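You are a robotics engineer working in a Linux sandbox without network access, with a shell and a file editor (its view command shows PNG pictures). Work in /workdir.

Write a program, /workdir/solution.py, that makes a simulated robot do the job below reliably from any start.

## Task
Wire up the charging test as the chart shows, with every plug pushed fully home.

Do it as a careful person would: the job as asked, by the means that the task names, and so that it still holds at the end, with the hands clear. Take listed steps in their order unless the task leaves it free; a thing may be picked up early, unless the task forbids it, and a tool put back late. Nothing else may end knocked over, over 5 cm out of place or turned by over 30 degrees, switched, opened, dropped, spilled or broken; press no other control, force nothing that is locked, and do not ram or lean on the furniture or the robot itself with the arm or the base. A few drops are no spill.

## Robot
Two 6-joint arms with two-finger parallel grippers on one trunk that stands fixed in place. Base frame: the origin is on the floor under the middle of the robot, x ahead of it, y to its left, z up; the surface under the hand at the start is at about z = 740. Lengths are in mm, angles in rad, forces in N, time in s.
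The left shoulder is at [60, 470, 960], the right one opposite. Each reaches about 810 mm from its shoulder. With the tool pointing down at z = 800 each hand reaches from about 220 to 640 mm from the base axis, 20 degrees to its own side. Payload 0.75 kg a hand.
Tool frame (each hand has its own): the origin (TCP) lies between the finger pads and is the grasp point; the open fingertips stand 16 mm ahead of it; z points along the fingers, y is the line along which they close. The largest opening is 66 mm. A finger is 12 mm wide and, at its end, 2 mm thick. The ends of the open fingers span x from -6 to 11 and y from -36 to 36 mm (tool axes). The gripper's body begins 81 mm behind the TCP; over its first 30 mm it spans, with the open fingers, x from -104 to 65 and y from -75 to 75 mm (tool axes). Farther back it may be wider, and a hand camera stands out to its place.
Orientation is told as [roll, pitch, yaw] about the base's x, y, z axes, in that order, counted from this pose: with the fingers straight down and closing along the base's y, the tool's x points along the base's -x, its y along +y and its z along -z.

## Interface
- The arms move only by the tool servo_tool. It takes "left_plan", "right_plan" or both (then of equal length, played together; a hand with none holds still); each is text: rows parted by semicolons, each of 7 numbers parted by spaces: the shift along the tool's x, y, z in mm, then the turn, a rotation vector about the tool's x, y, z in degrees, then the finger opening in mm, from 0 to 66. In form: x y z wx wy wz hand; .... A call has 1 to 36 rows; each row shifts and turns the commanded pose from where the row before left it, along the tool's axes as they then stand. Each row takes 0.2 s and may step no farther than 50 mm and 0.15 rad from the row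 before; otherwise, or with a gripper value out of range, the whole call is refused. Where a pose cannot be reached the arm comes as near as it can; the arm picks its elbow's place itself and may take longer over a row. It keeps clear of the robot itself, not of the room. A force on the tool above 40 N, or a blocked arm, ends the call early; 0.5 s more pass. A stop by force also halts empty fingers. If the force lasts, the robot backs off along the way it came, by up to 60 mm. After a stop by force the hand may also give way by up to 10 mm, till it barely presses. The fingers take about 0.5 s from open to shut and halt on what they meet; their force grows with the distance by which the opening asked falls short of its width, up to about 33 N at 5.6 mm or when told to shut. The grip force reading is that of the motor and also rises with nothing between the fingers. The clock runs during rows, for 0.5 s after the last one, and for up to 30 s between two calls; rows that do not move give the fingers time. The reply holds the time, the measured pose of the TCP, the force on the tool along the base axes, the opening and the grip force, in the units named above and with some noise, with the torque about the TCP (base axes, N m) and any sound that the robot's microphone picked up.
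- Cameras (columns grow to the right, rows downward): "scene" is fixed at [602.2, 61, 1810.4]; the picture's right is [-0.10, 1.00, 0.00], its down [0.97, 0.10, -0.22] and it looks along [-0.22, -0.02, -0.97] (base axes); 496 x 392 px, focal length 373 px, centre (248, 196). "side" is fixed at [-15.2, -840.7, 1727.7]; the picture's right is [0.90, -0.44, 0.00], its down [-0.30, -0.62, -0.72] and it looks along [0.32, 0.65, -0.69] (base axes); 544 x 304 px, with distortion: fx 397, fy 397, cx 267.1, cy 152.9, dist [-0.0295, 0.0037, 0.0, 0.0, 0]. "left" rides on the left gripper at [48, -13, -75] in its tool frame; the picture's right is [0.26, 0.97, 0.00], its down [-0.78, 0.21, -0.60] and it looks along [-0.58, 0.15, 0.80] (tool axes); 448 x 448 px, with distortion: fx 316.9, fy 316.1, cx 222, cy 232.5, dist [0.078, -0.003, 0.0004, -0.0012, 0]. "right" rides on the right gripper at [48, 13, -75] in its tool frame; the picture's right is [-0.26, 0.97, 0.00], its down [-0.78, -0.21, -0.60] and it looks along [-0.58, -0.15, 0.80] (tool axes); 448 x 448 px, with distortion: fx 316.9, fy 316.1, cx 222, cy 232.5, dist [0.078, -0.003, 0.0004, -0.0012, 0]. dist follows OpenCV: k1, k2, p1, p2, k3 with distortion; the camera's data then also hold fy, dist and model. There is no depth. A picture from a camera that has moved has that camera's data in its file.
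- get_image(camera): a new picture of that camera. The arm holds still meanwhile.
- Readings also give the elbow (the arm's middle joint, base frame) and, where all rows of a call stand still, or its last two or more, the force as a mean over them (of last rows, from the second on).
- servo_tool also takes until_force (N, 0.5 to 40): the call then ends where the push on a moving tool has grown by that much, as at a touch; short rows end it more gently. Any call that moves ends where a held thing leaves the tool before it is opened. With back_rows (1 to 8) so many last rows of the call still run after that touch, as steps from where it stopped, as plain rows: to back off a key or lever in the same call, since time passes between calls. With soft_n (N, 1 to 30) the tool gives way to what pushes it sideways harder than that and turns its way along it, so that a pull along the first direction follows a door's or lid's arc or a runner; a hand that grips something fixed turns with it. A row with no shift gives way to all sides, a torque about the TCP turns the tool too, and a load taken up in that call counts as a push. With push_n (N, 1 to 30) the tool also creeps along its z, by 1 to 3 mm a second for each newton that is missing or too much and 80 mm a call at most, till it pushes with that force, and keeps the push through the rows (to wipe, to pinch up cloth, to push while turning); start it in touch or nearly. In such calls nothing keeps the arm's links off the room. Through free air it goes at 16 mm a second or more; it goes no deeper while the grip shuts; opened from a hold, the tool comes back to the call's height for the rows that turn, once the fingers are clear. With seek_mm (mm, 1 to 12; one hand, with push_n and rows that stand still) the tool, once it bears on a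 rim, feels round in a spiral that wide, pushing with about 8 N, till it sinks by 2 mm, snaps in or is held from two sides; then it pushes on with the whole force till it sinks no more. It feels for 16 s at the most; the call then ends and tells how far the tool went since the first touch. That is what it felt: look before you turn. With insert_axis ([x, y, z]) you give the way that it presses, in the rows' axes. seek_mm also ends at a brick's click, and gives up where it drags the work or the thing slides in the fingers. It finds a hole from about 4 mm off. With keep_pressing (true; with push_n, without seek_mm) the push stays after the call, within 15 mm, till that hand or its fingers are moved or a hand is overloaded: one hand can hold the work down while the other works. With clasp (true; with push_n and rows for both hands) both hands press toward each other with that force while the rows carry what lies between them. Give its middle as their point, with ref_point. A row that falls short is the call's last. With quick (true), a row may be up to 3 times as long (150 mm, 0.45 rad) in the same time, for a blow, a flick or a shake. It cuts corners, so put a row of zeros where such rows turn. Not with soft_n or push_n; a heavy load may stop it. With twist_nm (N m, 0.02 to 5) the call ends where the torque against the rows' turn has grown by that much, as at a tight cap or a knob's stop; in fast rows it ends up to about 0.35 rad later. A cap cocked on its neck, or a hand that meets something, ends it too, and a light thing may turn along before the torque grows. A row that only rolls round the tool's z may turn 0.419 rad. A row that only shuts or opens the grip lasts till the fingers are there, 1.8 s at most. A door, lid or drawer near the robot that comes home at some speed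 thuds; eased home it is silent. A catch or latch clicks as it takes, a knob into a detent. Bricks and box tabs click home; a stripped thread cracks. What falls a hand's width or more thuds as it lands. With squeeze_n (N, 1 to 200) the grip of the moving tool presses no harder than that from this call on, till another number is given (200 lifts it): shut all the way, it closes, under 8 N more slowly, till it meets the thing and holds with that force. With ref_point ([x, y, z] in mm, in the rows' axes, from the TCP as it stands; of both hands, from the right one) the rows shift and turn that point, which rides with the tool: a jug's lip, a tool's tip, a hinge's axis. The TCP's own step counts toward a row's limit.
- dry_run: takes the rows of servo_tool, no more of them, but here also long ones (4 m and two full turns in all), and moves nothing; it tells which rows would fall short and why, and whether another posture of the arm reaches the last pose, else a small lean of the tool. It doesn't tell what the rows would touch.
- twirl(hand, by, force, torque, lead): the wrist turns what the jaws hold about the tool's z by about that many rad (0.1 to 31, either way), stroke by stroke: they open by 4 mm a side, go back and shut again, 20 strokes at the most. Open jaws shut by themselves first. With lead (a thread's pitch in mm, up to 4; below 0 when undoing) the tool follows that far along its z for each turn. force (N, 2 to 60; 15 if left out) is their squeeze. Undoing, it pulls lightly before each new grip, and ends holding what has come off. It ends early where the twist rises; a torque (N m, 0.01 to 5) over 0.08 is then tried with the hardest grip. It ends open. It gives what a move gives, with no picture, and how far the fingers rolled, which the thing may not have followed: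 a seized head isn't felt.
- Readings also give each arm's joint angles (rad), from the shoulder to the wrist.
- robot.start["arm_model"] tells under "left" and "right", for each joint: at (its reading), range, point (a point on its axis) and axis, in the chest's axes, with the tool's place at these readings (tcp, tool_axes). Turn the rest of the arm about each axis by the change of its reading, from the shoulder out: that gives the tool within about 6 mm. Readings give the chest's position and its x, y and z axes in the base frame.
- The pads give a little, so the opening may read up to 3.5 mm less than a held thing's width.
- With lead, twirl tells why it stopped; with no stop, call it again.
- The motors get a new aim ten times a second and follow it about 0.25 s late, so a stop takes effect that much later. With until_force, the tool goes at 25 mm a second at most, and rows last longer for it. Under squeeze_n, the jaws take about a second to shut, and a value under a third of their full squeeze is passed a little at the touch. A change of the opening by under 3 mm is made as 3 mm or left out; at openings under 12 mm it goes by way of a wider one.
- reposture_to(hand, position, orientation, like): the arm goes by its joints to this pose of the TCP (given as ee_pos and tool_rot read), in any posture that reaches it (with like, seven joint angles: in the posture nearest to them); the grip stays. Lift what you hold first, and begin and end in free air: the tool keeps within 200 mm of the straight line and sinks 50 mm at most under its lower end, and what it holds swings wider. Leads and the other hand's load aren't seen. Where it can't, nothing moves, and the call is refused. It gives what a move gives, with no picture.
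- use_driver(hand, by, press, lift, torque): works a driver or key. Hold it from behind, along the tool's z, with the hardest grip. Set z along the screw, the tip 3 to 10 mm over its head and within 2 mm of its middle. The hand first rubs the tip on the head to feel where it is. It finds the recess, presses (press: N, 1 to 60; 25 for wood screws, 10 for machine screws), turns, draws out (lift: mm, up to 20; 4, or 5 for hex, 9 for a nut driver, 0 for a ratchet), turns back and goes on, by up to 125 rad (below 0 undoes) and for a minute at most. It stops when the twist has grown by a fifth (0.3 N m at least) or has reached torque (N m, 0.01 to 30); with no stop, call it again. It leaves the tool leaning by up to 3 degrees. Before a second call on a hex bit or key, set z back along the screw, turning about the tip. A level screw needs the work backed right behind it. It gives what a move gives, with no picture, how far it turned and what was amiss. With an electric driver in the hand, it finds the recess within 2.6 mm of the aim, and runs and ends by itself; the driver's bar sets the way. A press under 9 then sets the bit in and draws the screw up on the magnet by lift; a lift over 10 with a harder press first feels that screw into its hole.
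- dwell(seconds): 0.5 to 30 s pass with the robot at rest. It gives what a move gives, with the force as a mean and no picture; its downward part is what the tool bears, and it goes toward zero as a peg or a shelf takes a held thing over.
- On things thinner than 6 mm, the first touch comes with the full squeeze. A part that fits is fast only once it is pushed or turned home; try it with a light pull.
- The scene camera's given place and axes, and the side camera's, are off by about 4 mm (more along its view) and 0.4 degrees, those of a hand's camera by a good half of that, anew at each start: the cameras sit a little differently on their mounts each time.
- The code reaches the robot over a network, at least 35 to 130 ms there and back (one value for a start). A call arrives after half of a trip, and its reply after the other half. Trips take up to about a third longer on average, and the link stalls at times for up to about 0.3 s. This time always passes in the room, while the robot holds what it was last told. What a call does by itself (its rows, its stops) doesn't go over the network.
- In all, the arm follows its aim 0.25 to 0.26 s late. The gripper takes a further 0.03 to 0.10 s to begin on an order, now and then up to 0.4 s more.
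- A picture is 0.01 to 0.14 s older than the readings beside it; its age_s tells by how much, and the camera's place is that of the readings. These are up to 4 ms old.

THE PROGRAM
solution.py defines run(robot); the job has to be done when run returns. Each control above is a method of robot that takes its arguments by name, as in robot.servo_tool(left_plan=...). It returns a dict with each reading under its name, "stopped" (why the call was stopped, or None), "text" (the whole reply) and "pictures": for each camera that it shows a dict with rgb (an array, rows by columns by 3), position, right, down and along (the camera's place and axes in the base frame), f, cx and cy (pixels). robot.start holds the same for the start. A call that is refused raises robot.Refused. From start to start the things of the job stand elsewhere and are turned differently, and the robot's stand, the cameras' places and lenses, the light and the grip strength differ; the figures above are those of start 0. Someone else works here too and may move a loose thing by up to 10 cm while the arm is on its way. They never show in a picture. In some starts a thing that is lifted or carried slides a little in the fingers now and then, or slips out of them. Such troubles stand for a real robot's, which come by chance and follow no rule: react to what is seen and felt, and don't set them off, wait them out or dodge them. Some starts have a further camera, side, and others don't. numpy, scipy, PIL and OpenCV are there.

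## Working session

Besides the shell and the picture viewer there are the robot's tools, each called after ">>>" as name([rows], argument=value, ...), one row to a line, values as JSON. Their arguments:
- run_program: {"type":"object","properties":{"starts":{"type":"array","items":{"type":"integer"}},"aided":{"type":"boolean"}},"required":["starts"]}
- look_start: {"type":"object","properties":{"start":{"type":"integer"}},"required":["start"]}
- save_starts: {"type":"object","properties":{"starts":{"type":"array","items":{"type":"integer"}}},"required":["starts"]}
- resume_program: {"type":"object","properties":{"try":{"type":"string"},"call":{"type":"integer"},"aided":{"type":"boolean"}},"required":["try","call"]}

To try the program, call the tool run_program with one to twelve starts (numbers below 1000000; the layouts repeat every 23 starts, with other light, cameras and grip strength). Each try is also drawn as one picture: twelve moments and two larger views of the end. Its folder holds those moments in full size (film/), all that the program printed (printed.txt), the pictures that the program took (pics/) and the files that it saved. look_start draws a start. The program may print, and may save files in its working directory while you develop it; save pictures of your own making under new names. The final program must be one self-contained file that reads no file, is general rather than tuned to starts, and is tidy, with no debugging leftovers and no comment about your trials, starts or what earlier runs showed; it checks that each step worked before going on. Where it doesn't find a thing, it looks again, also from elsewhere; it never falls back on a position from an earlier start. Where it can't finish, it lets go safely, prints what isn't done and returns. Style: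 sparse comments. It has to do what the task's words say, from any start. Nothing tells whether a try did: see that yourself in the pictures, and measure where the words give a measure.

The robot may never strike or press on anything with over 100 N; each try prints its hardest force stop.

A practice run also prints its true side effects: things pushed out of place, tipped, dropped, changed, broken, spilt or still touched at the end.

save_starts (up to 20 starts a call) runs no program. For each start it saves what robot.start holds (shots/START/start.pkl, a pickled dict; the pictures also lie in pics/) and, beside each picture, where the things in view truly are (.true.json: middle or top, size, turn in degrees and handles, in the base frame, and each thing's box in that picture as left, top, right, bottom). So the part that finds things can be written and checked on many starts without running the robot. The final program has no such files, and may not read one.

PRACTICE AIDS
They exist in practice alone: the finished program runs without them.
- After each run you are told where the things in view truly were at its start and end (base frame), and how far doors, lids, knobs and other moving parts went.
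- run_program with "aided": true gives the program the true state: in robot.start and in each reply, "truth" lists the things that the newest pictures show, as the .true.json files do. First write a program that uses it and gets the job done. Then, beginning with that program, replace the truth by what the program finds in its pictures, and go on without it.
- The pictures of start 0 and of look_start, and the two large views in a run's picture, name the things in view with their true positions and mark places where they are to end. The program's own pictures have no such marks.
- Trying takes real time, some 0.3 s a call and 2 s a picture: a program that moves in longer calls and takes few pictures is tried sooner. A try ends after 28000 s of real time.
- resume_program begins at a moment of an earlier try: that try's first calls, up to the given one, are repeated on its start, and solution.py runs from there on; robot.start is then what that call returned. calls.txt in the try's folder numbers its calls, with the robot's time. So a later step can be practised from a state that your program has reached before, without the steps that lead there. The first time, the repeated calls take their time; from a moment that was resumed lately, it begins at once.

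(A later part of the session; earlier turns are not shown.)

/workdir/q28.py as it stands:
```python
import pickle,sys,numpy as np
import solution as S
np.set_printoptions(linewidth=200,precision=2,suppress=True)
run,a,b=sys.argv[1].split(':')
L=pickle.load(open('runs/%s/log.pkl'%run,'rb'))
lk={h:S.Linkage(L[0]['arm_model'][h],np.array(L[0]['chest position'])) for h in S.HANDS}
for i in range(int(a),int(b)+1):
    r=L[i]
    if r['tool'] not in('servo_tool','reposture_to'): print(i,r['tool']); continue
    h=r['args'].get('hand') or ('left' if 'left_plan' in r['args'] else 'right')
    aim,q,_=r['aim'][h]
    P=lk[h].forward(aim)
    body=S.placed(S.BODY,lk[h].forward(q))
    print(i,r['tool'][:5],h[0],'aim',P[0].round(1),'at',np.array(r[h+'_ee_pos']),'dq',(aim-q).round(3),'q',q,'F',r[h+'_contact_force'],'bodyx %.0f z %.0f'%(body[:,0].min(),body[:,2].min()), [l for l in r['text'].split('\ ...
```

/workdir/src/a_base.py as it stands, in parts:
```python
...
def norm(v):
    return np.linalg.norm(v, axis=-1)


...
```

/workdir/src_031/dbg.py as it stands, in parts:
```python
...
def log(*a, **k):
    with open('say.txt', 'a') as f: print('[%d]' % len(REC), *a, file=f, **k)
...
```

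```bash
cd /workdir && cat > q36.py <<'E'
import pickle,glob,numpy as np
np.set_printoptions(linewidth=200,precision=1,suppress=True)
F=[];G=[]
for d in sorted(glob.glob('runs/029*')+glob.glob('runs/03[01]*')):
    try: L=pickle.load(open(d+'/log.pkl','rb'))
    except Exception: continue
    for i,r in enumerate(L[1:],1):
        if r['tool']!='servo_tool': continue
        h='left' if 'left_plan' in r['args'] else 'right'
        if r[h+'_width']<18 and r[h+'_ee_pos'][2]>800 and r[h+'_ee_pos'][0]<r['x'][0]-50:
            f=np.array(r[h+'_contact_force']);F.append([np.linalg.norm(f),*f,r[h+'_ee_pos'][2]])
            if F[-1][0]>12: print(d,i,np.array(F[-1]))
F=np.array(F);print(len(F));print(np.percentile(F,[1,10,50,90,99],axis=0))
E
python3 q36.py; python3 q28.py 031_start34:226:232; grep -i "force stop\|hardest" runs/031_start34/printed.txt
```

```text
runs/029_start1 289 [  14.6   -3.    13.7   -4.2 1127.7]
runs/029_start10 128 [  15.    -4.7  -13.6   -4.2 1118.3]
runs/029_start2 133 [  12.6   -2.7  -11.4   -4.6 1128.5]
runs/029_start2 299 [  13.1   -3.    12.    -4.2 1128.8]
runs/029_start2 355 [  14.2   -1.8   13.5   -3.9 1126.7]
runs/029_start7 128 [  13.    -4.7   11.6   -3.5 1131.1]
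runs/030_start12 369 [  14.3   -2.2   13.9   -2.3 1125.2]
runs/030_start15 295 [  15.    -2.3   14.    -4.8 1127.4]
runs/030_start18 312 [  14.4   -7.4  -10.6   -6.3 1106.1]
runs/030_start21 127 [  13.2   -2.   -12.2   -4.6 1126.2]
runs/030_start21 461 [  12.8   -3.9   11.5   -3.9 1113. ]
runs/030_start32 231 [  13.7   -3.2   12.9   -3.3 1128.8]
runs/030_start32 315 [  13.3   -4.5   11.3   -5.5 1116. ]
runs/030_start39 195 [  14.2   -2.1   13.6   -3.6 1123.5]
runs/030_start39 272 [  13.    -3.7   11.2   -5.4 1104.9]
runs/030_start40 206 [  13.7   -4.8  -11.5   -5.8 1102.2]
runs/030_start40 287 [  14.6   -2.3   13.6   -4.9 1122.1]
runs/030_start45 196 [  16.1   -5.   -14.2   -5.6 1119.8]
runs/030_start45 255 [ 12.6  -5.6 -11.2   0.9 895.1]
runs/031_start20 212 [  13.    -4.4  -11.7   -3.5 1128.9]
runs/031_start23 235 [ 13.7   6.2  11.9  -2.8 809.9]
runs/031_start23 321 [  13.    -2.8   11.9   -4.4 1125.4]
runs/031_start26 238 [  12.8   -1.9   12.    -3.9 1128.7]
runs/031_start26 325 [  12.4    3.8  -11.2    3.8 1107.3]
runs/031_start31 132 [  12.9   -3.5   11.9   -3.5 1129.6]
runs/031_start31 133 [  14.6    3.6  -13.9    2.4 1130.8]
runs/031_start34 228 [  13.9   -4.7  -11.4   -6.4 1109.2]
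runs/031_start34 519 [  12.2   -4.3   10.4   -4.7 1109.3]
runs/031_start34 609 [  13.1   -9.    -6.7   -6.8 1129.7]
runs/031_start42 127 [  14.2   -6.9  -11.    -5.7 1112.2]
747
[[   2.6   -5.7  -11.3   -5.8  810.2]
 [   3.6   -4.1   -4.1   -4.7  814.6]
 [   5.2    0.     0.3   -3.6  902.6]
 [   9.     3.7    6.8    1.3 1118. ]
 [  14.2    5.2   12.     2.9 1130.9]]
226 get_image
227 servo r aim [346.7 -82.  832.6] at [345.3 -88.3 819.2] dq [ 0.   -0.02 -0.01  0.01 -0.01 -0.02] q [ 1.05  0.42  2.08 -1.63  0.3   1.99] F [4.4, 4.8, -5.4] bodyx 202 z 837 
228 servo r aim [ 362.4    3.9 1123.3] at [ 362.7    0.7 1109.2] dq [ 0.    0.01 -0.06 -0.    0.01 -0.01] q [ 1.22  0.57  0.72 -0.66  1.56  1.14] F [-4.7, -11.4, -6.4] bodyx 240 z 1128 ['heard: pop, pop']
229 servo r aim [365.   14.7 825.5] at [363.6  10.4 820.1] dq [ 0.   -0.   -0.01 -0.01  0.    0.  ] q [ 1.22  0.78  1.36 -0.89  0.91  1.75] F [1.1, 0.5, 1.5] bodyx 240 z 836 
230 servo r aim [367.7   6.5 771.1] at [363.1   5.5 766.3] dq [-0.   -0.   -0.01 -0.01  0.01  0.  ] q [ 1.22  0.88  1.37 -0.96  0.84  1.85] F [-0.6, 2.7, 2.9] bodyx 240 z 784 
231 servo r aim [363.    9.  765.1] at [362.9   4.1 761.8] dq [ 0.    0.   -0.01 -0.01 -0.    0.01] q [ 1.22  0.89  1.37 -0.97  0.85  1.86] F [-2.6, -4.3, 6.9] bodyx 239 z 780 
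232 servo r aim [363.    9.  765.1] at [363.1   3.3 761.9] dq [ 0.    0.   -0.01 -0.01 -0.01  0.01] q [ 1.22  0.89  1.37 -0.96  0.85  1.86] F [-0.1, -2.1, 0.5] bodyx 240 z 780 
```

```bash
cd /workdir && python3 q28.py 031_start59:542:553; python3 q28.py 031_start59:188:198;  python3 - <<'E'
import pickle
L=pickle.load(open('/workdir/runs/031_start59/log.pkl','rb'))
print(L[546]['text']);print(L[546]['args'])
E
grep -n "DECK" /workdir/src_01*/*.py | head -5; ls /workdir/runs/031_start59/film
```

```text
542 servo r aim [ 296.5 -396.4  962.3] at [ 295.7 -397.5  960.8] dq [-0.   -0.01  0.01  0.01 -0.01 -0.01] q [ 0.3  -0.32  2.24 -0.01  1.2   0.29] F [3.5, 0.3, 0.8] bodyx 228 z 1041 
543 servo l aim [263.9 214.9 783.3] at [264.6 215.4 813.6] dq [ 0.01  0.11 -0.   -0.14 -0.03  0.18] q [ 1.26  0.24  2.41 -1.2   0.67  2.32] F [1.9, -1.8, 2.8] bodyx 144 z 839 
544 get_image
545 servo l aim [287.6 212.6 764.4] at [283.8 214.8 793.8] dq [-0.01  0.12 -0.02 -0.15 -0.01  0.19] q [ 1.19  0.33  2.38 -1.32  0.63  2.4 ] F [-2.3, 2.4, 2.4] bodyx 163 z 819 
546 servo l aim [287.5 212.6 764.2] at [284.  214.2 793.2] dq [-0.01  0.11 -0.02 -0.14 -0.01  0.18] q [ 1.19  0.33  2.38 -1.32  0.63  2.41] F [-1.6, 3.8, 2.4] bodyx 163 z 818 
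547 servo l aim [287.5 212.6 764.2] at [284.1 214.1 793.3] dq [-0.01  0.11 -0.02 -0.14 -0.01  0.18] q [ 1.19  0.33  2.38 -1.32  0.63  2.41] F [-2.7, 2.5, 2.9] bodyx 163 z 818 
548 servo l aim [296.  213.2 756.8] at [293. 215. 786.] dq [-0.    0.11 -0.02 -0.13 -0.01  0.17] q [ 1.16  0.36  2.37 -1.38  0.61  2.44] F [-2.4, 2.4, 3.5] bodyx 172 z 811 
549 servo l aim [295.8 213.1 756.8] at [293.1 214.8 785.8] dq [-0.    0.11 -0.02 -0.13 -0.01  0.17] q [ 1.16  0.36  2.37 -1.38  0.61  2.44] F [-1.8, 2.0, 2.5] bodyx 172 z 811 
550 servo l aim [295.8 213.  756.8] at [293.2 214.8 785.8] dq [-0.    0.11 -0.02 -0.13 -0.01  0.17] q [ 1.16  0.36  2.37 -1.38  0.61  2.44] F [-1.3, 2.2, 2.7] bodyx 172 z 811 
551 servo l aim [293.5 211.1 754.3] at [294.8 212.2 784.8] dq [ 0.01  0.11 -0.02 -0.12 -0.01  0.16] q [ 1.16  0.37  2.36 -1.41  0.61  2.47] F [0.3, -0.2, 3.2] bodyx 173 z 808 
552 servo l aim [293.5 211.2 753.6] at [294.5 212.2 783.5] dq [ 0.    0.11 -0.02 -0.12 -0.01  0.15] q [ 1.16  0.38  2.36 -1.41  0.61  2.47] F [0.4, -0.6, 2.1] bodyx 173 z 807 
553 servo l aim [332.1 101.3 985. ] at [ 332.9  104.8 1008.9] dq [ 0.01 -0.01  0.09  0.   -0.1   0.  ] q [ 0.93  0.59  0.9   0.01  1.95 -0.17] F [-6.5, 8.8, -2.6] bodyx 253 z 1052 
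188 servo l aim [270.3 109.4 784.3] at [271.2 111.6 811.2] dq [ 0.    0.07 -0.   -0.07 -0.04  0.1 ] q [ 1.33  0.45  2.02 -0.99  0.79  2.1 ] F [1.2, 0.1, 3.0] bodyx 151 z 836 
189 get_image
190 servo l aim [289.5 110.9 734.5] at [271.  111.3 809.7] dq [-0.05  0.22 -0.05 -0.18 -0.11  0.21] q [ 1.33  0.45  2.02 -1.    0.78  2.11] F [0.7, -0.3, 2.5] bodyx 151 z 834 
191 servo l aim [289.5 110.9 734.6] at [265.5 112.  809.8] dq [-0.06  0.23 -0.06 -0.18 -0.11  0.21] q [ 1.34  0.45  2.03 -0.99  0.78  2.11] F [-0.3, 1.4, 1.1] bodyx 146 z 834 
192 servo l aim [289.5 110.9 734.6] at [264.4 114.1 809. ] dq [-0.07  0.23 -0.06 -0.19 -0.11  0.21] q [ 1.34  0.45  2.03 -0.99  0.79  2.1 ] F [-1.9, 3.9, 2.1] bodyx 145 z 833 
193 servo l aim [297.3 111.8 726.7] at [270.8 114.8 805.7] dq [-0.07  0.24 -0.08 -0.2  -0.11  0.23] q [ 1.32  0.46  2.03 -1.    0.77  2.1 ] F [-1.2, 4.3, 1.6] bodyx 152 z 830 
194 servo l aim [297.3 111.8 726.8] at [269.5 114.9 806.2] dq [-0.07  0.24 -0.07 -0.21 -0.12  0.23] q [ 1.33  0.46  2.03 -1.    0.78  2.1 ] F [-0.8, 4.2, 3.2] bodyx 151 z 830 
195 servo l aim [297.3 111.8 726.8] at [267.2 113.4 809.5] dq [-0.08  0.25 -0.08 -0.21 -0.12  0.22] q [ 1.33  0.45  2.03 -1.    0.78  2.1 ] F [-1.5, 2.1, 3.4] bodyx 148 z 834 
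196 servo l aim [297.1 112.1 724.2] at [261.3 112.1 825.1] dq [-0.1   0.3  -0.08 -0.24 -0.15  0.27] q [ 1.35  0.4   2.03 -0.96  0.81  2.07] F [-0.7, 4.0, 2.6] bodyx 141 z 849 
197 servo l aim [297.1 112.1 724.2] at [269.5 112.  806.8] dq [-0.07  0.25 -0.07 -0.21 -0.12  0.24] q [ 1.33  0.46  2.02 -1.    0.77  2.1 ] F [-1.8, 3.7, 2.4] bodyx 150 z 831 
198 servo l aim [297.2 112.1 723.5] at [267.7 111.9 808. ] dq [-0.08  0.25 -0.07 -0.22 -0.12  0.24] q [ 1.33  0.45  2.02 -0.99  0.78  2.09] F [-1.8, 4.6, 3.0] bodyx 148 z 832 
clock: 877.2
left_ee_pos: [284.0, 214.2, 793.2]
left_tool_rot: [0.002, -0.651, 0.026]
left_contact_force: [-1.6, 3.8, 2.4]
left_wrist_torque: [0.07, -0.01, 0.05]
left_width: 30.8
left_gripper_force: 0.0
left_joint angles: [1.192, 0.33, 0.0, 2.381, -1.321, 0.627, 2.405]
left_elbow: [116.9, 328.3, 1224.8]
right_ee_pos: [295.3, -397.4, 960.5]
right_tool_rot: [-0.002, -0.017, 0.014]
right_contact_force: [2.4, 0.3, 0.8]
right_wrist_torque: [-0.02, 0.05, 0.08]
right_width: 66.0
right_gripper_force: 0.1
right_joint angles: [0.305, -0.323, 0.0, 2.244, -0.007, 1.204, 0.291]
right_elbow: [23.0, -482.0, 1263.0]
left joints allow a turn about the tool's z of: [0.698, -0.524]
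chest position: [-0.1, 0.1, 960.0]
chest axes: [[1.0, 0.0, 0.0], [0.0, 1.0, 0.0], [0.0, 0.0, 1.0]]
{'left_plan': '0.146 -0.006 0.060 -0.018 0.101 -0.022 31.000'}
/workdir/src_015/c_arm.py:408:            (BODY @ base[1][0]).min() + base[0][0] > DECK_X and norm(wrist[:2]) > 150
/workdir/src_015/e_hand.py:6:DECK_X = 170.0
/workdir/src_016/c_arm.py:5:BENCH_Z, DECK_X, CRUISE, OPEN = 740.0, 170.0, 135.0, 66.0
/workdir/src_016/c_arm.py:420:        return body[:, 2].min() > 5 and placed(BODY, base)[:, 0].min() > DECK_X and norm(wrist[:2]) > 150 and \
/workdir/src_017/c_arm.py:5:BENCH_Z, DECK_X, CRUISE, OPEN = 740.0, 170.0, 135.0, 66.0
00_0s.png
01_36s.png
02_86s.png
03_122s.png
04_172s.png
05_240s.png
06_340s.png
07_472s.png
08_651s.png
09_765s.png
10_899s.png
11_1012s.png
```

```bash
cd /workdir && wc -l src/*.py && cat src/c_arm.py
```

```text
   230 src/a_base.py
   225 src/b_view.py
   458 src/c_arm.py
   379 src/d_find.py
    41 src/dbg.py
   344 src/e_hand.py
   442 src/f_job.py
    16 src/x_res.py
    49 src/y1.py
    46 src/y2.py
    78 src/y3.py
    37 src/y4.py
  2345 total


# ---------------------------------------------------------------- the robot

BENCH_Z, DECK_X, CRUISE, OPEN = 740.0, 170.0, 135.0, 66.0
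BODY = np.array(list(itertools.product(np.linspace(-104, 65, 7), np.linspace(-75, 75, 9), (-81, -111))))
FINGER_HULL = np.array([a + (b - a) * u for solid in finger_solids(0.4)
                        for a, b in itertools.combinations(solid, 2) for u in (0, 0.25, 0.5, 0.75)])


def raised(pose):
    return at_height(pose, max(pose[0][2], CRUISE))


class Linkage:
    """Kinematics of one arm in the base frame: two links and a ball wrist."""
    JOINTS = [0, 1, 3, 4, 5, 6]

    def __init__(self, model, chest):
        at, points, axes, self.limits = (np.array(model[k])[self.JOINTS] for k in ("at", "point", "axis", "range"))
        self.shoulder, self.spin = chest + points[1], np.sign(axes[0, 2])
        self.axes = np.array([self.spin * EZ, EY, EY, self.spin * EZ, EY, self.spin * EZ])
        self.links = np.zeros((6, 3))
        self.links[1] = (points[2] - points[1]) @ turn(self.spin * at[0]) @ rod(EY * at[1]) * [1, 0, 1]
        self.links[[2, 4], 2] = norm(points[4] - points[2]), norm(model["tcp"] - points[4])

    def unfold(self, q):
        p, R, points, axes = self.shoulder, np.eye(3), [], []
        for axis, link, angle in zip(self.axes, self.links, q):
            points.append(p)
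            axes.append(R @ axis)
            R = R @ rod(axis * angle)
            p = p + R @ link
        return (p, R), np.array(points), np.array(axes)

    def forward(self, q):
        return self.unfold(q)[0]

    def levers(self, q):
        pose, points, axes = self.unfold(q)
        return np.cross(axes, pose[0] - points)

    def weight(self, q):
        """A measure of the torque that the arm's own weight puts on each joint."""
        (_, R), points, axes = self.unfold(q)
        masses = np.array([points[1:3].mean(0), points[[2, 4]].mean(0), points[4] + 80 * R[:, 2]])
        borne = np.arange(3) >= np.array([0, 0, 1, 2, 2, 2])[:, None]
        return (np.cross(axes[:, None], masses - points[:, None])[..., 2] * borne) @ [1, 1, 1.5] / 1000

    def postures(self, pose):
        """The joint angles that reach the pose, with the wrist bent either way."""
        upper, fore, hand = norm(self.links[[1, 2, 4]])
        w = pose[0] - hand * pose[1][:, 2] - self.shoulder
        bend = math.atan2(self.links[1, 0], self.links[1, 2])
        elbow = math.acos(np.clip((w @ w - upper ** 2 - fore ** 2) / (2 * upper * fore), -1, 1))
        swing = math.atan2(w[1], w[0])
        dip = math.atan2(norm(w[:2]), w[2]) - math.atan2(fore * math.sin(elbow), upper + fore * math.cos(elbow))
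        M = (turn(swing) @ rod(EY * (dip + elbow))).T @ pose[1]
        q = np.array([swing, dip - bend, elbow + bend, math.atan2(M[1, 2], M[0, 2]),
                      math.acos(np.clip(M[2, 2], -1, 1)), math.atan2(M[2, 1], -M[2, 0])])
        q[[0, 3, 5]] *= self.spin
        return [q, wrap(q * [1, 1, 1, 1, -1, 1] + [0, 0, 0, math.pi, 0, math.pi])]

    def room(self, q):
        """How far a posture is from joint limits, a stretched elbow and a straight wrist."""
        return min((q - self.limits[:, 0]).min(), (self.limits[:, 1] - q).min(), q[2] - 0.35, abs(q[4]) - 0.04)


class Arm:
    """Moves one arm along true poses, leading each joint by its friction."""
    # per joint: sag by weight, friction without and by weight, and the scatter of where it stops
    SAG, PLAY, LOADED, SCATTER = np.array([[0, 17.8, 17.7, 79, 35, 0], [4.7, 2.6, 5.5, 3, 1.4, 5.9],
                                           [0, 9.4, 6.2, 5, 23, 0], [3.8, 2.8, 5.2, 9.4, 3.4, 10.7]]) / 1000
    STIFFNESS = np.array([80.0, 225.0, 225.0, 47.0, 78.0, 10.0])

    def __init__(self, cell, name, start):
        self.cell, self.name, self.side = cell, name, 1 if name == "left" else -1
        self.links, self.q = Linkage(start["arm_model"][name], np.array(start["chest position"])), np.zeros(6)
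        self.read(start)
        self.opening = min(self.width, OPEN)
        self.restart()
        self.backdrop = View(start["pictures"][name])
        self.mount = self.nominal_mount = chain(inverse(self.links.forward(self.q)), self.backdrop.pose)

    def find_camera(self, view):
        """Fits the camera's mount to the open fingers; returns by how much that corrects it.

        The dark fingers stand out best where each pixel is the brightest of several pictures.
        """
        self.backdrop.soft = np.maximum(self.backdrop.soft, view.soft)
        before, (mount, share) = self.mount, find_mount(self.backdrop, self.nominal_mount, self.width)
        log("mount", self.name, "%.2f" % share, show(gap(mount, before)))  #D
        if share < 0.7:
            return math.inf
        self.mount = mount
        return norm(placed(PINCH, inverse(mount)) - placed(PINCH, inverse(before)))

    def read(self, reply):
        get = lambda key: np.array(reply[f"{self.name}_{key}"], float)
        pose = get("ee_pos"), Rotation.from_euler("xyz", get("tool_rot")).as_matrix() @ TOOL_DOWN
        angles = get("joint angles")[Linkage.JOINTS]
        before, self.q = self.q, min(self.links.postures(pose), key=lambda q: norm(q - angles))
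        self.width, self.force = float(get("width")), get("contact_force")
        return np.abs(self.q - before).max()

    def restart(self, aim=None):
        """Takes up the robot's commanded posture: the given one, or else the one it has sagged from."""
        self.aim = self.q + self.SAG * self.links.weight(self.q) if aim is None else aim
        self.load, self.bias, self.doubt = np.zeros(6), np.zeros(6), np.full(6, 0.008 if aim is None else 0.0015) ** 2

    def friction(self, q):
        """The middle and half the width of the band in which a joint's aim may lie without moving it."""
        weight = self.links.weight(q)
        return q + self.bias + self.SAG * weight, self.PLAY + self.LOADED * np.abs(weight)

    def pose(self):
        return self.cell.belief.tool(self, self.q)

    def postures(self, pose):
        return self.cell.belief.postures(self, pose)

    def give(self):
        """How the tool yields to a force along x, per mm along x."""
        levers = self.links.levers(self.q) @ self.cell.belief.bench()[1]
        way = levers.T @ (levers[:, 0] / self.STIFFNESS)
        return way / way[0]

    def line(self, poses, step=35.0, q=None):
        """Joint angles along straight lines through the poses."""
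        q = self.q if q is None else q
        here, path = self.cell.belief.tool(self, q), []
        for pose in poses:
            d = gap(pose, here)
            count = max(1, math.ceil(max(norm(d[:3]) / step, norm(d[3:]) / 0.11)))
            for i in range(1, count + 1):
                q = q + wrap(self.postures(nudged(here, d * i / count))[int(q[4] < 0)] - q)
                path.append(q)
            here = pose
        return path

    def ease(self, poses, q=None):
        """The least room that the joints have on the straight way through the poses."""
        path = [self.q if q is None else q, *self.line(poses, 25.0, q)]
        return min(*map(self.links.room, path[1:]), (0.9 - np.abs(np.diff(path, axis=0)).max()) / 2)

    def move(self, *poses, step=35.0, rest=0, push=0.0, ramp=0, learn=True):
        """Follows the poses. Over ramp more rows the tool builds up a push in N along x, or first drops it."""
        start, path = self.q, self.line(poses, step)
        load = self.links.levers(path[-1]) @ self.cell.belief.bench()[1][:, 0] * push / self.STIFFNESS / 1000
        middle, play = self.friction(start)
        last, lead, way, aims = start, np.clip((self.aim - self.load - middle) / play, -1, 1), np.zeros(6), []
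        loads = list(np.linspace(self.load, load, ramp + 1)[1:])
        rows = [(q, self.load) for q in path] + [(path[-1], a) for a in loads] if push else \
            [(start, a) for a in loads] + [(q, load) for q in path]
        for q, extra in rows:
            moving = np.abs(q - last) > 0.0003
            way, last = np.where(moving, np.sign(q - last), way), np.where(moving, q, last)
            middle, play = self.friction(q)
            aims.append(middle + play * np.where(way, way, lead) + extra)
        free, self.load = learn and not (push or self.load.any()), rows[-1][1]
        reply = self.send(aims, rest)
        if free and not reply["stopped"] and norm(self.force) < 14 and np.abs(self.aim - self.q).max() < 0.12:
            self.learn(way, self.q - start)
        return reply

    def learn(self, way, travel):
        """Follows the lasting part of what the joints fall short by."""
        middle, play = self.friction(self.q)
        error = self.aim - middle - way * play
        telling = (way * travel > 0.001) | (way * error > 0)
        self.doubt += 0.002 ** 2 * min(np.abs(travel).max() + 0.05, 1)
        self.doubt += telling * np.maximum(error ** 2 - 9 * (self.doubt + self.SCATTER ** 2), 0)
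        gain = telling * self.doubt / (self.doubt + self.SCATTER ** 2)
        self.bias, self.doubt = np.clip(self.bias + gain * error, -0.08, 0.08), self.doubt * (1 - gain)

    def send(self, aims, rest=0):
        """Plays joint aims as rows of tool steps."""
        here, rows = self.links.forward(self.aim), []
        for aim in aims:
            goal = self.links.forward(aim)
            d = gap(goal, here)
            count = max(1, math.ceil(max(norm(d[:3]) / 48, norm(d[3:]) / 0.14)))
            for i in range(count):
                R = nudged(here, d * i / count)[1]
                rows.append([*(R.T @ d[:3] / count), *np.degrees(R.T @ d[3:] / count), self.opening])
            here, self.aim = goal, aim
        rows += [[0] * 6 + [self.opening]] * rest
        for i in range(0, len(rows), 36):
            plan = "; ".join(" ".join(f"{v:.3f}" for v in row) for row in rows[i:i + 36])
            reply = self.cell.call("servo_tool", **{self.name + "_plan": plan})
            if reply["stopped"]:
                self.restart()
                break
        return reply

    def swing(self, q, splits=2):
        """Goes to a posture joint by joint through free air, in shorter hops if need be."""
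        position, R = self.links.forward(q)
        try:
            reply = self.cell.call("reposture_to", hand=self.name, position=position.tolist(), like=np.insert(q, 2, 0).tolist(),
                                   orientation=Rotation.from_matrix(R @ TOOL_DOWN).as_euler("xyz").tolist())
            self.restart(None if reply["stopped"] else q)
        except self.cell.robot.Refused:
            log("REFUSED", splits, self.q, q)  #D
            if not splits:
                raise Trouble("the arm finds no way to change its posture")
            halfway = (self.q + q) / 2
            halfway[4] = math.copysign(max(abs(halfway[4]), 0.3), halfway[4])
            self.swing(halfway, splits - 1)
            self.swing(q, splits - 1)

    def travel(self, pose, q=None):
        """Goes over everything on the bench to a pose, arriving in posture q."""
        way = [raised(self.pose()), raised(pose)]
        q = max(self.postures(way[1]), key=self.links.room) if q is None else q
        if self.ease(way) > 0.08 and norm(self.line(way)[-1] - q) < 0.2:
            return self.move(*way, pose, step=45, rest=1)
        if self.pose()[0][2] < CRUISE - 10:
            self.move(way[0])
        self.swing(q)
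        return self.move(pose, rest=1)

    def park(self):
        pose = chain(inverse(self.cell.belief.bench()), (np.array([290, 400 * self.side, BENCH_Z + 220]), lean(0)))
        if norm(pose[0] - self.pose()[0]) > 40:
            self.opening = OPEN
            self.travel(pose, self.postures(pose)[0])

    def grip(self, opening):
        self.opening = opening
        return self.send([], 2)

    def settle(self, pose, point=PINCH, within=0.5, tries=5, axes=(1, 1, 1)):
        """Corrects the pose till the given point of the tool is close to its place."""
        for left in range(tries, -1, -1):
            here = self.pose()
            miss = norm((pose[0] + pose[1] @ point - here[0] - here[1] @ point) * axes)
            if (miss < within and norm(gap(pose, here)[3:]) < 0.025) or not left:
                return miss
            self.move(pose)


class Belief:
    """Kalman filter for the bench, the phones, and each arm's joint offsets, camera mount and flex."""
    ROW, PHONE = slice(0, 4), slice(4, 13)
    OFFSET = {"left": slice(13, 19), "right": slice(31, 37)}
    MOUNT = {"left": slice(19, 25), "right": slice(37, 43)}
    FLEX = {"left": slice(25, 31), "right": slice(43, 49)}
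    FLEXING = spread(0.45, 0.2)

    def __init__(self, row):
        arm = np.r_[np.radians([1.2, 0.8, 0.8, 3, 2, 3]), spread(0.3, 0.25), self.FLEXING]
        self.x = np.r_[row, np.zeros(45)]
        self.doubt = np.diag(np.r_[10, 10, 3, 0.02, np.tile([3, 1, 0.01], 3), arm, arm] ** 2)

    def bench(self, x=None):
        x = self.x if x is None else x
        return x[:3], turn(x[3])

    def phones(self):
        return self.x[self.PHONE].reshape(3, 3)

    def solids(self):
        solids = SOLIDS.copy()
        solids[3:, :, 0] += self.phones()[:, :1]
        return solids

    def socket(self, name):
        _, y, part = SOCKETS[name]
        dx, dy, yaw = self.phones()[part - 1] if part else np.zeros(3)
        return np.array([dx, y + dy, SOCKET_Z - (0.2 if part else 0)]), turn(yaw)

    def tool(self, arm, q, x=None):
        x = self.x if x is None else x
        pose = nudged(arm.links.forward(q + x[self.OFFSET[arm.name]]), x[self.FLEX[arm.name]])
        return chain(inverse(self.bench(x)), pose)

    def postures(self, arm, pose):
        true = arm.links.postures(nudged(chain(self.bench(), pose), -self.x[self.FLEX[arm.name]]))
        return [q - self.x[self.OFFSET[arm.name]] for q in true]

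    def mount(self, arm, x=None):
        return nudged(arm.mount, (self.x if x is None else x)[self.MOUNT[arm.name]])

    def camera(self, arm, x=None):
        return chain(self.tool(arm, arm.q, x), self.mount(arm, x))

    def travelled(self, arm, angle):
        """What a picture told about the arm's flex fades as the arm moves on."""
        i, keep = self.FLEX[arm.name], math.exp(-angle / 0.15)
        self.x[i] *= keep
        self.doubt[i] *= keep
        self.doubt[:, i] *= keep
        self.doubt[i, i] += np.diag(self.FLEXING ** 2) * (1 - keep ** 2)

    def loosen(self, part, sigma):
        i = 1 + 3 * part + np.arange(3)
        self.doubt[i, i] += np.square(sigma)

    def motion(self, view, arm):
        """How the camera's pose follows the state."""
        view.pose = self.camera(arm)
        J = np.zeros((6, len(self.x)))
        for i in np.r_[self.ROW, self.OFFSET[arm.name], self.MOUNT[arm.name], self.FLEX[arm.name]]:
            J[:, i] = gap(self.camera(arm, self.x + np.eye(len(self.x))[i] * 1e-4), view.pose) / 1e-4
        return J

    def slopes(self, view, motion, points, parts):
        """How the pixels of landmarks follow the state: points by picture axes by state."""
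        pull = view.slopes(points)
        J = np.concatenate([-pull, np.cross(pull, (points - view.pose[0])[:, None])], 2) @ motion
        for part, y in enumerate(PHONES.values(), 1):
            i, j = parts == part, 1 + 3 * part
            swing = np.cross(EZ, points[i] - EY * y - [*self.phones()[part - 1, :2], 0])
            J[i, :, j:j + 2] = pull[i, :, :2]
            J[i, :, j + 2] = np.einsum("nkj,nj->nk", pull[i], swing)
        return J

    def visible(self, view):
        points, tangents = MARKS.placed(self.phones())
        uv, normals = view.edges(points, tangents)
        ray = view.pose[0] - points
        ok = view.shows(uv) & ((unit(ray) * MARKS.facing).sum(1) > 0.12) & (-ray @ view.pose[1][:, 2] > 20)
        size = view.focal[0] / norm(ray)
        ok &= (size > 0.75) | (MARKS.part > 0) | (MARKS.weight < 1) | (MARKS.step.sum(1) > 0)
        i = np.flatnonzero(ok)
        i = i[~hidden(points[i], view.pose[0], self.solids())]
        return i, points[i], uv[i], normals[i]

    def follow_phones(self, view):
        """Looks for each phone along its cradle; tells whether one has slid."""
        field, i, slid = view.gradients(), self.visible(view)[0], False
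        points, tangents = MARKS.placed(self.phones())
        for part in (1, 2, 3):
            own = i[MARKS.part[i] == part]
            shifts, scores = np.arange(-45, 3, 0.5) - self.phones()[part - 1, 0], []
            if len(own) < 40:
                continue
            for shift in np.r_[0, shifts]:
                uv, normals = view.edges(points[own] + EX * shift, tangents[own])
                seen = [view.sample(uv[None], field[..., k:k + 3])[0] * normals[:, k // 3, None] for k in (0, 3)]
                scores.append((sum(seen) * MARKS.step[own]).sum(1) @ (np.abs(tangents[own, 1]) * view.shows(uv)))
            shift = shifts[np.argmax(scores[1:])]
            if abs(shift) > 1.5 and max(scores) > max(1.3 * scores[0], 0.12 * len(own)):
                self.x[1 + 3 * part] += shift
                self.loosen(part, [1.5, 0.5, 0.005])
                log("PHONE", part, len(own), shift, scores[0], max(scores))  #D
                slid = True
        return slid

    def absorb(self, view, arm):
        """Fits the landmarks to a picture; returns the share of them that was found."""
        first, prior = self.x.copy(), np.linalg.inv(self.doubt)
        motion = self.motion(view, arm)

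        def update(J, error, weight):
            H = J.T @ (J * weight[:, None]) + prior
            return H, np.linalg.solve(H, J.T @ (weight * error) - prior @ (self.x - first))

        i, points, uv, normals = self.visible(view)
        if len(i) < 20:
            return 0.0
        J = self.slopes(view, motion, points, MARKS.part[i])
        blur = np.sqrt(np.median(np.einsum("nkj,nkj->nk", J @ self.doubt, J).max(1)))
        if blur > 3:
            wide = blur > 8
            goal = view.slide(uv, normals, MARKS.step[i], int(min(3 * blur + 8, 70)),
                              np.radians([-7.5, -5, -2.5, 0, 2.5, 5, 7.5] if wide else [0]),
                              (0.92, 0.96, 1, 1.04, 1.08) if wide else (1,))
            self.x = self.x + update(J.reshape(2 * len(i), -1), (goal - uv).ravel(), np.full(2 * len(i), 1 / len(i)))[1]
        share = 0.0
        for reach in (7, 5, 4, 3, 2, 2, 1.5) if blur > 3 else (4, 3, 2, 1.5):
            motion = self.motion(view, arm)
            i, points, uv, normals = self.visible(view)
            if len(i) < 20:
                share = 0.0
                break
            offset, weight = view.seek(uv, normals, MARKS.step[i], reach)
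            J = np.einsum("nk,nkj->nj", normals, self.slopes(view, motion, points, MARKS.part[i]))
            error, trust = offset, MARKS.weight[i] * weight * min(3, 250 / len(i))
            for _ in range(3):
                H, d = update(J, offset, robust(trust, error, reach))
                error = offset - J @ d
            self.x = self.x + d
            share = float(((np.abs(error) < 0.8) & (weight > 0.2)).mean())
        if share < 0.7: log("absorb", arm.name, "n", len(i), "blur %.1f share %.2f" % (blur, share))  #D
        if share > 0.45:
            self.doubt = np.linalg.inv(H)
        else:
            self.x = first
        view.pose = self.camera(arm)
        view.marks = i  #D
        return share


class Cell:
    """The robot with what is known about its surroundings."""

    def __init__(self, robot):
        self.robot, self.belief = robot, Belief([0, 0, BENCH_Z, 0])
        self.arms = {name: Arm(self, name, robot.start) for name in HANDS}
        self.active, self.seated, self.snaps, self.pops = None, set(), 0, 0

    def call(self, tool, **arguments):
        reply = getattr(self.robot, tool)(**arguments)
        if "left_ee_pos" in reply:
            for arm in self.arms.values():
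                self.belief.travelled(arm, arm.read(reply))
        heard = " ".join(line for line in reply["text"].splitlines() if line.startswith("heard"))
        self.snaps += "snap" in heard
        self.pops += "pop" in heard
        record(self, tool, arguments, reply)  #D
        return reply

    def picture(self, camera):
        return View(self.call("get_image", camera=camera)["pictures"][camera])

    def frame(self, arm, view):
        """Gives a hand's picture its pose and hides the fingers."""
        view.pose = self.belief.mount(arm)
        for solid in finger_solids(arm.width):
            view.cover(solid, 4)
        view.pose = self.belief.camera(arm)
        return view

    def absorb(self, view, arm):
        """Refines the calibration with a hand's picture, if it shows the devices."""
        share = self.belief.absorb(view, arm)
        if share > 0.45 and self.belief.follow_phones(view):
            share = self.belief.absorb(view, arm)
        return share

    def look(self, arm):
        view = self.frame(arm, self.picture(arm.name))
        self.absorb(view, arm)
        return view

    def take_turn(self, arm):
        self.active = arm
        for other in self.arms.values():
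            if other is not arm:
                other.park()

    def plug_in(self, socket):
        kind = SOCKETS[socket][0]
        return Plug(kind, chain(self.belief.socket(socket), (-EX * PLUGS[kind][0][0], np.eye(3))), socket=socket)

    def solids(self, without=None):
        """Boxes around the devices and the plugs that sit in them."""
        return np.array([*self.belief.solids(), *(self.plug_in(s).solid() for s in self.seated if s != without)])

    def clear(self, arm, pose, opening, without=None):
        """Whether the open hand keeps off the bench, the devices and the robot's deck."""
        fingers = placed(FINGER_HULL + np.sign(FINGER_HULL) * EY * opening / 2, pose)
        base, body = chain(self.belief.bench(), pose), placed(BODY, pose)
        wrist = backed(base, arm.links.links[4, 2])[0] - arm.links.shoulder
        return body[:, 2].min() > 5 and placed(BODY, base)[:, 0].min() > DECK_X and norm(wrist[:2]) > 150 and \
            not within(np.r_[body, fingers], self.solids(without), 2.0).any()
```

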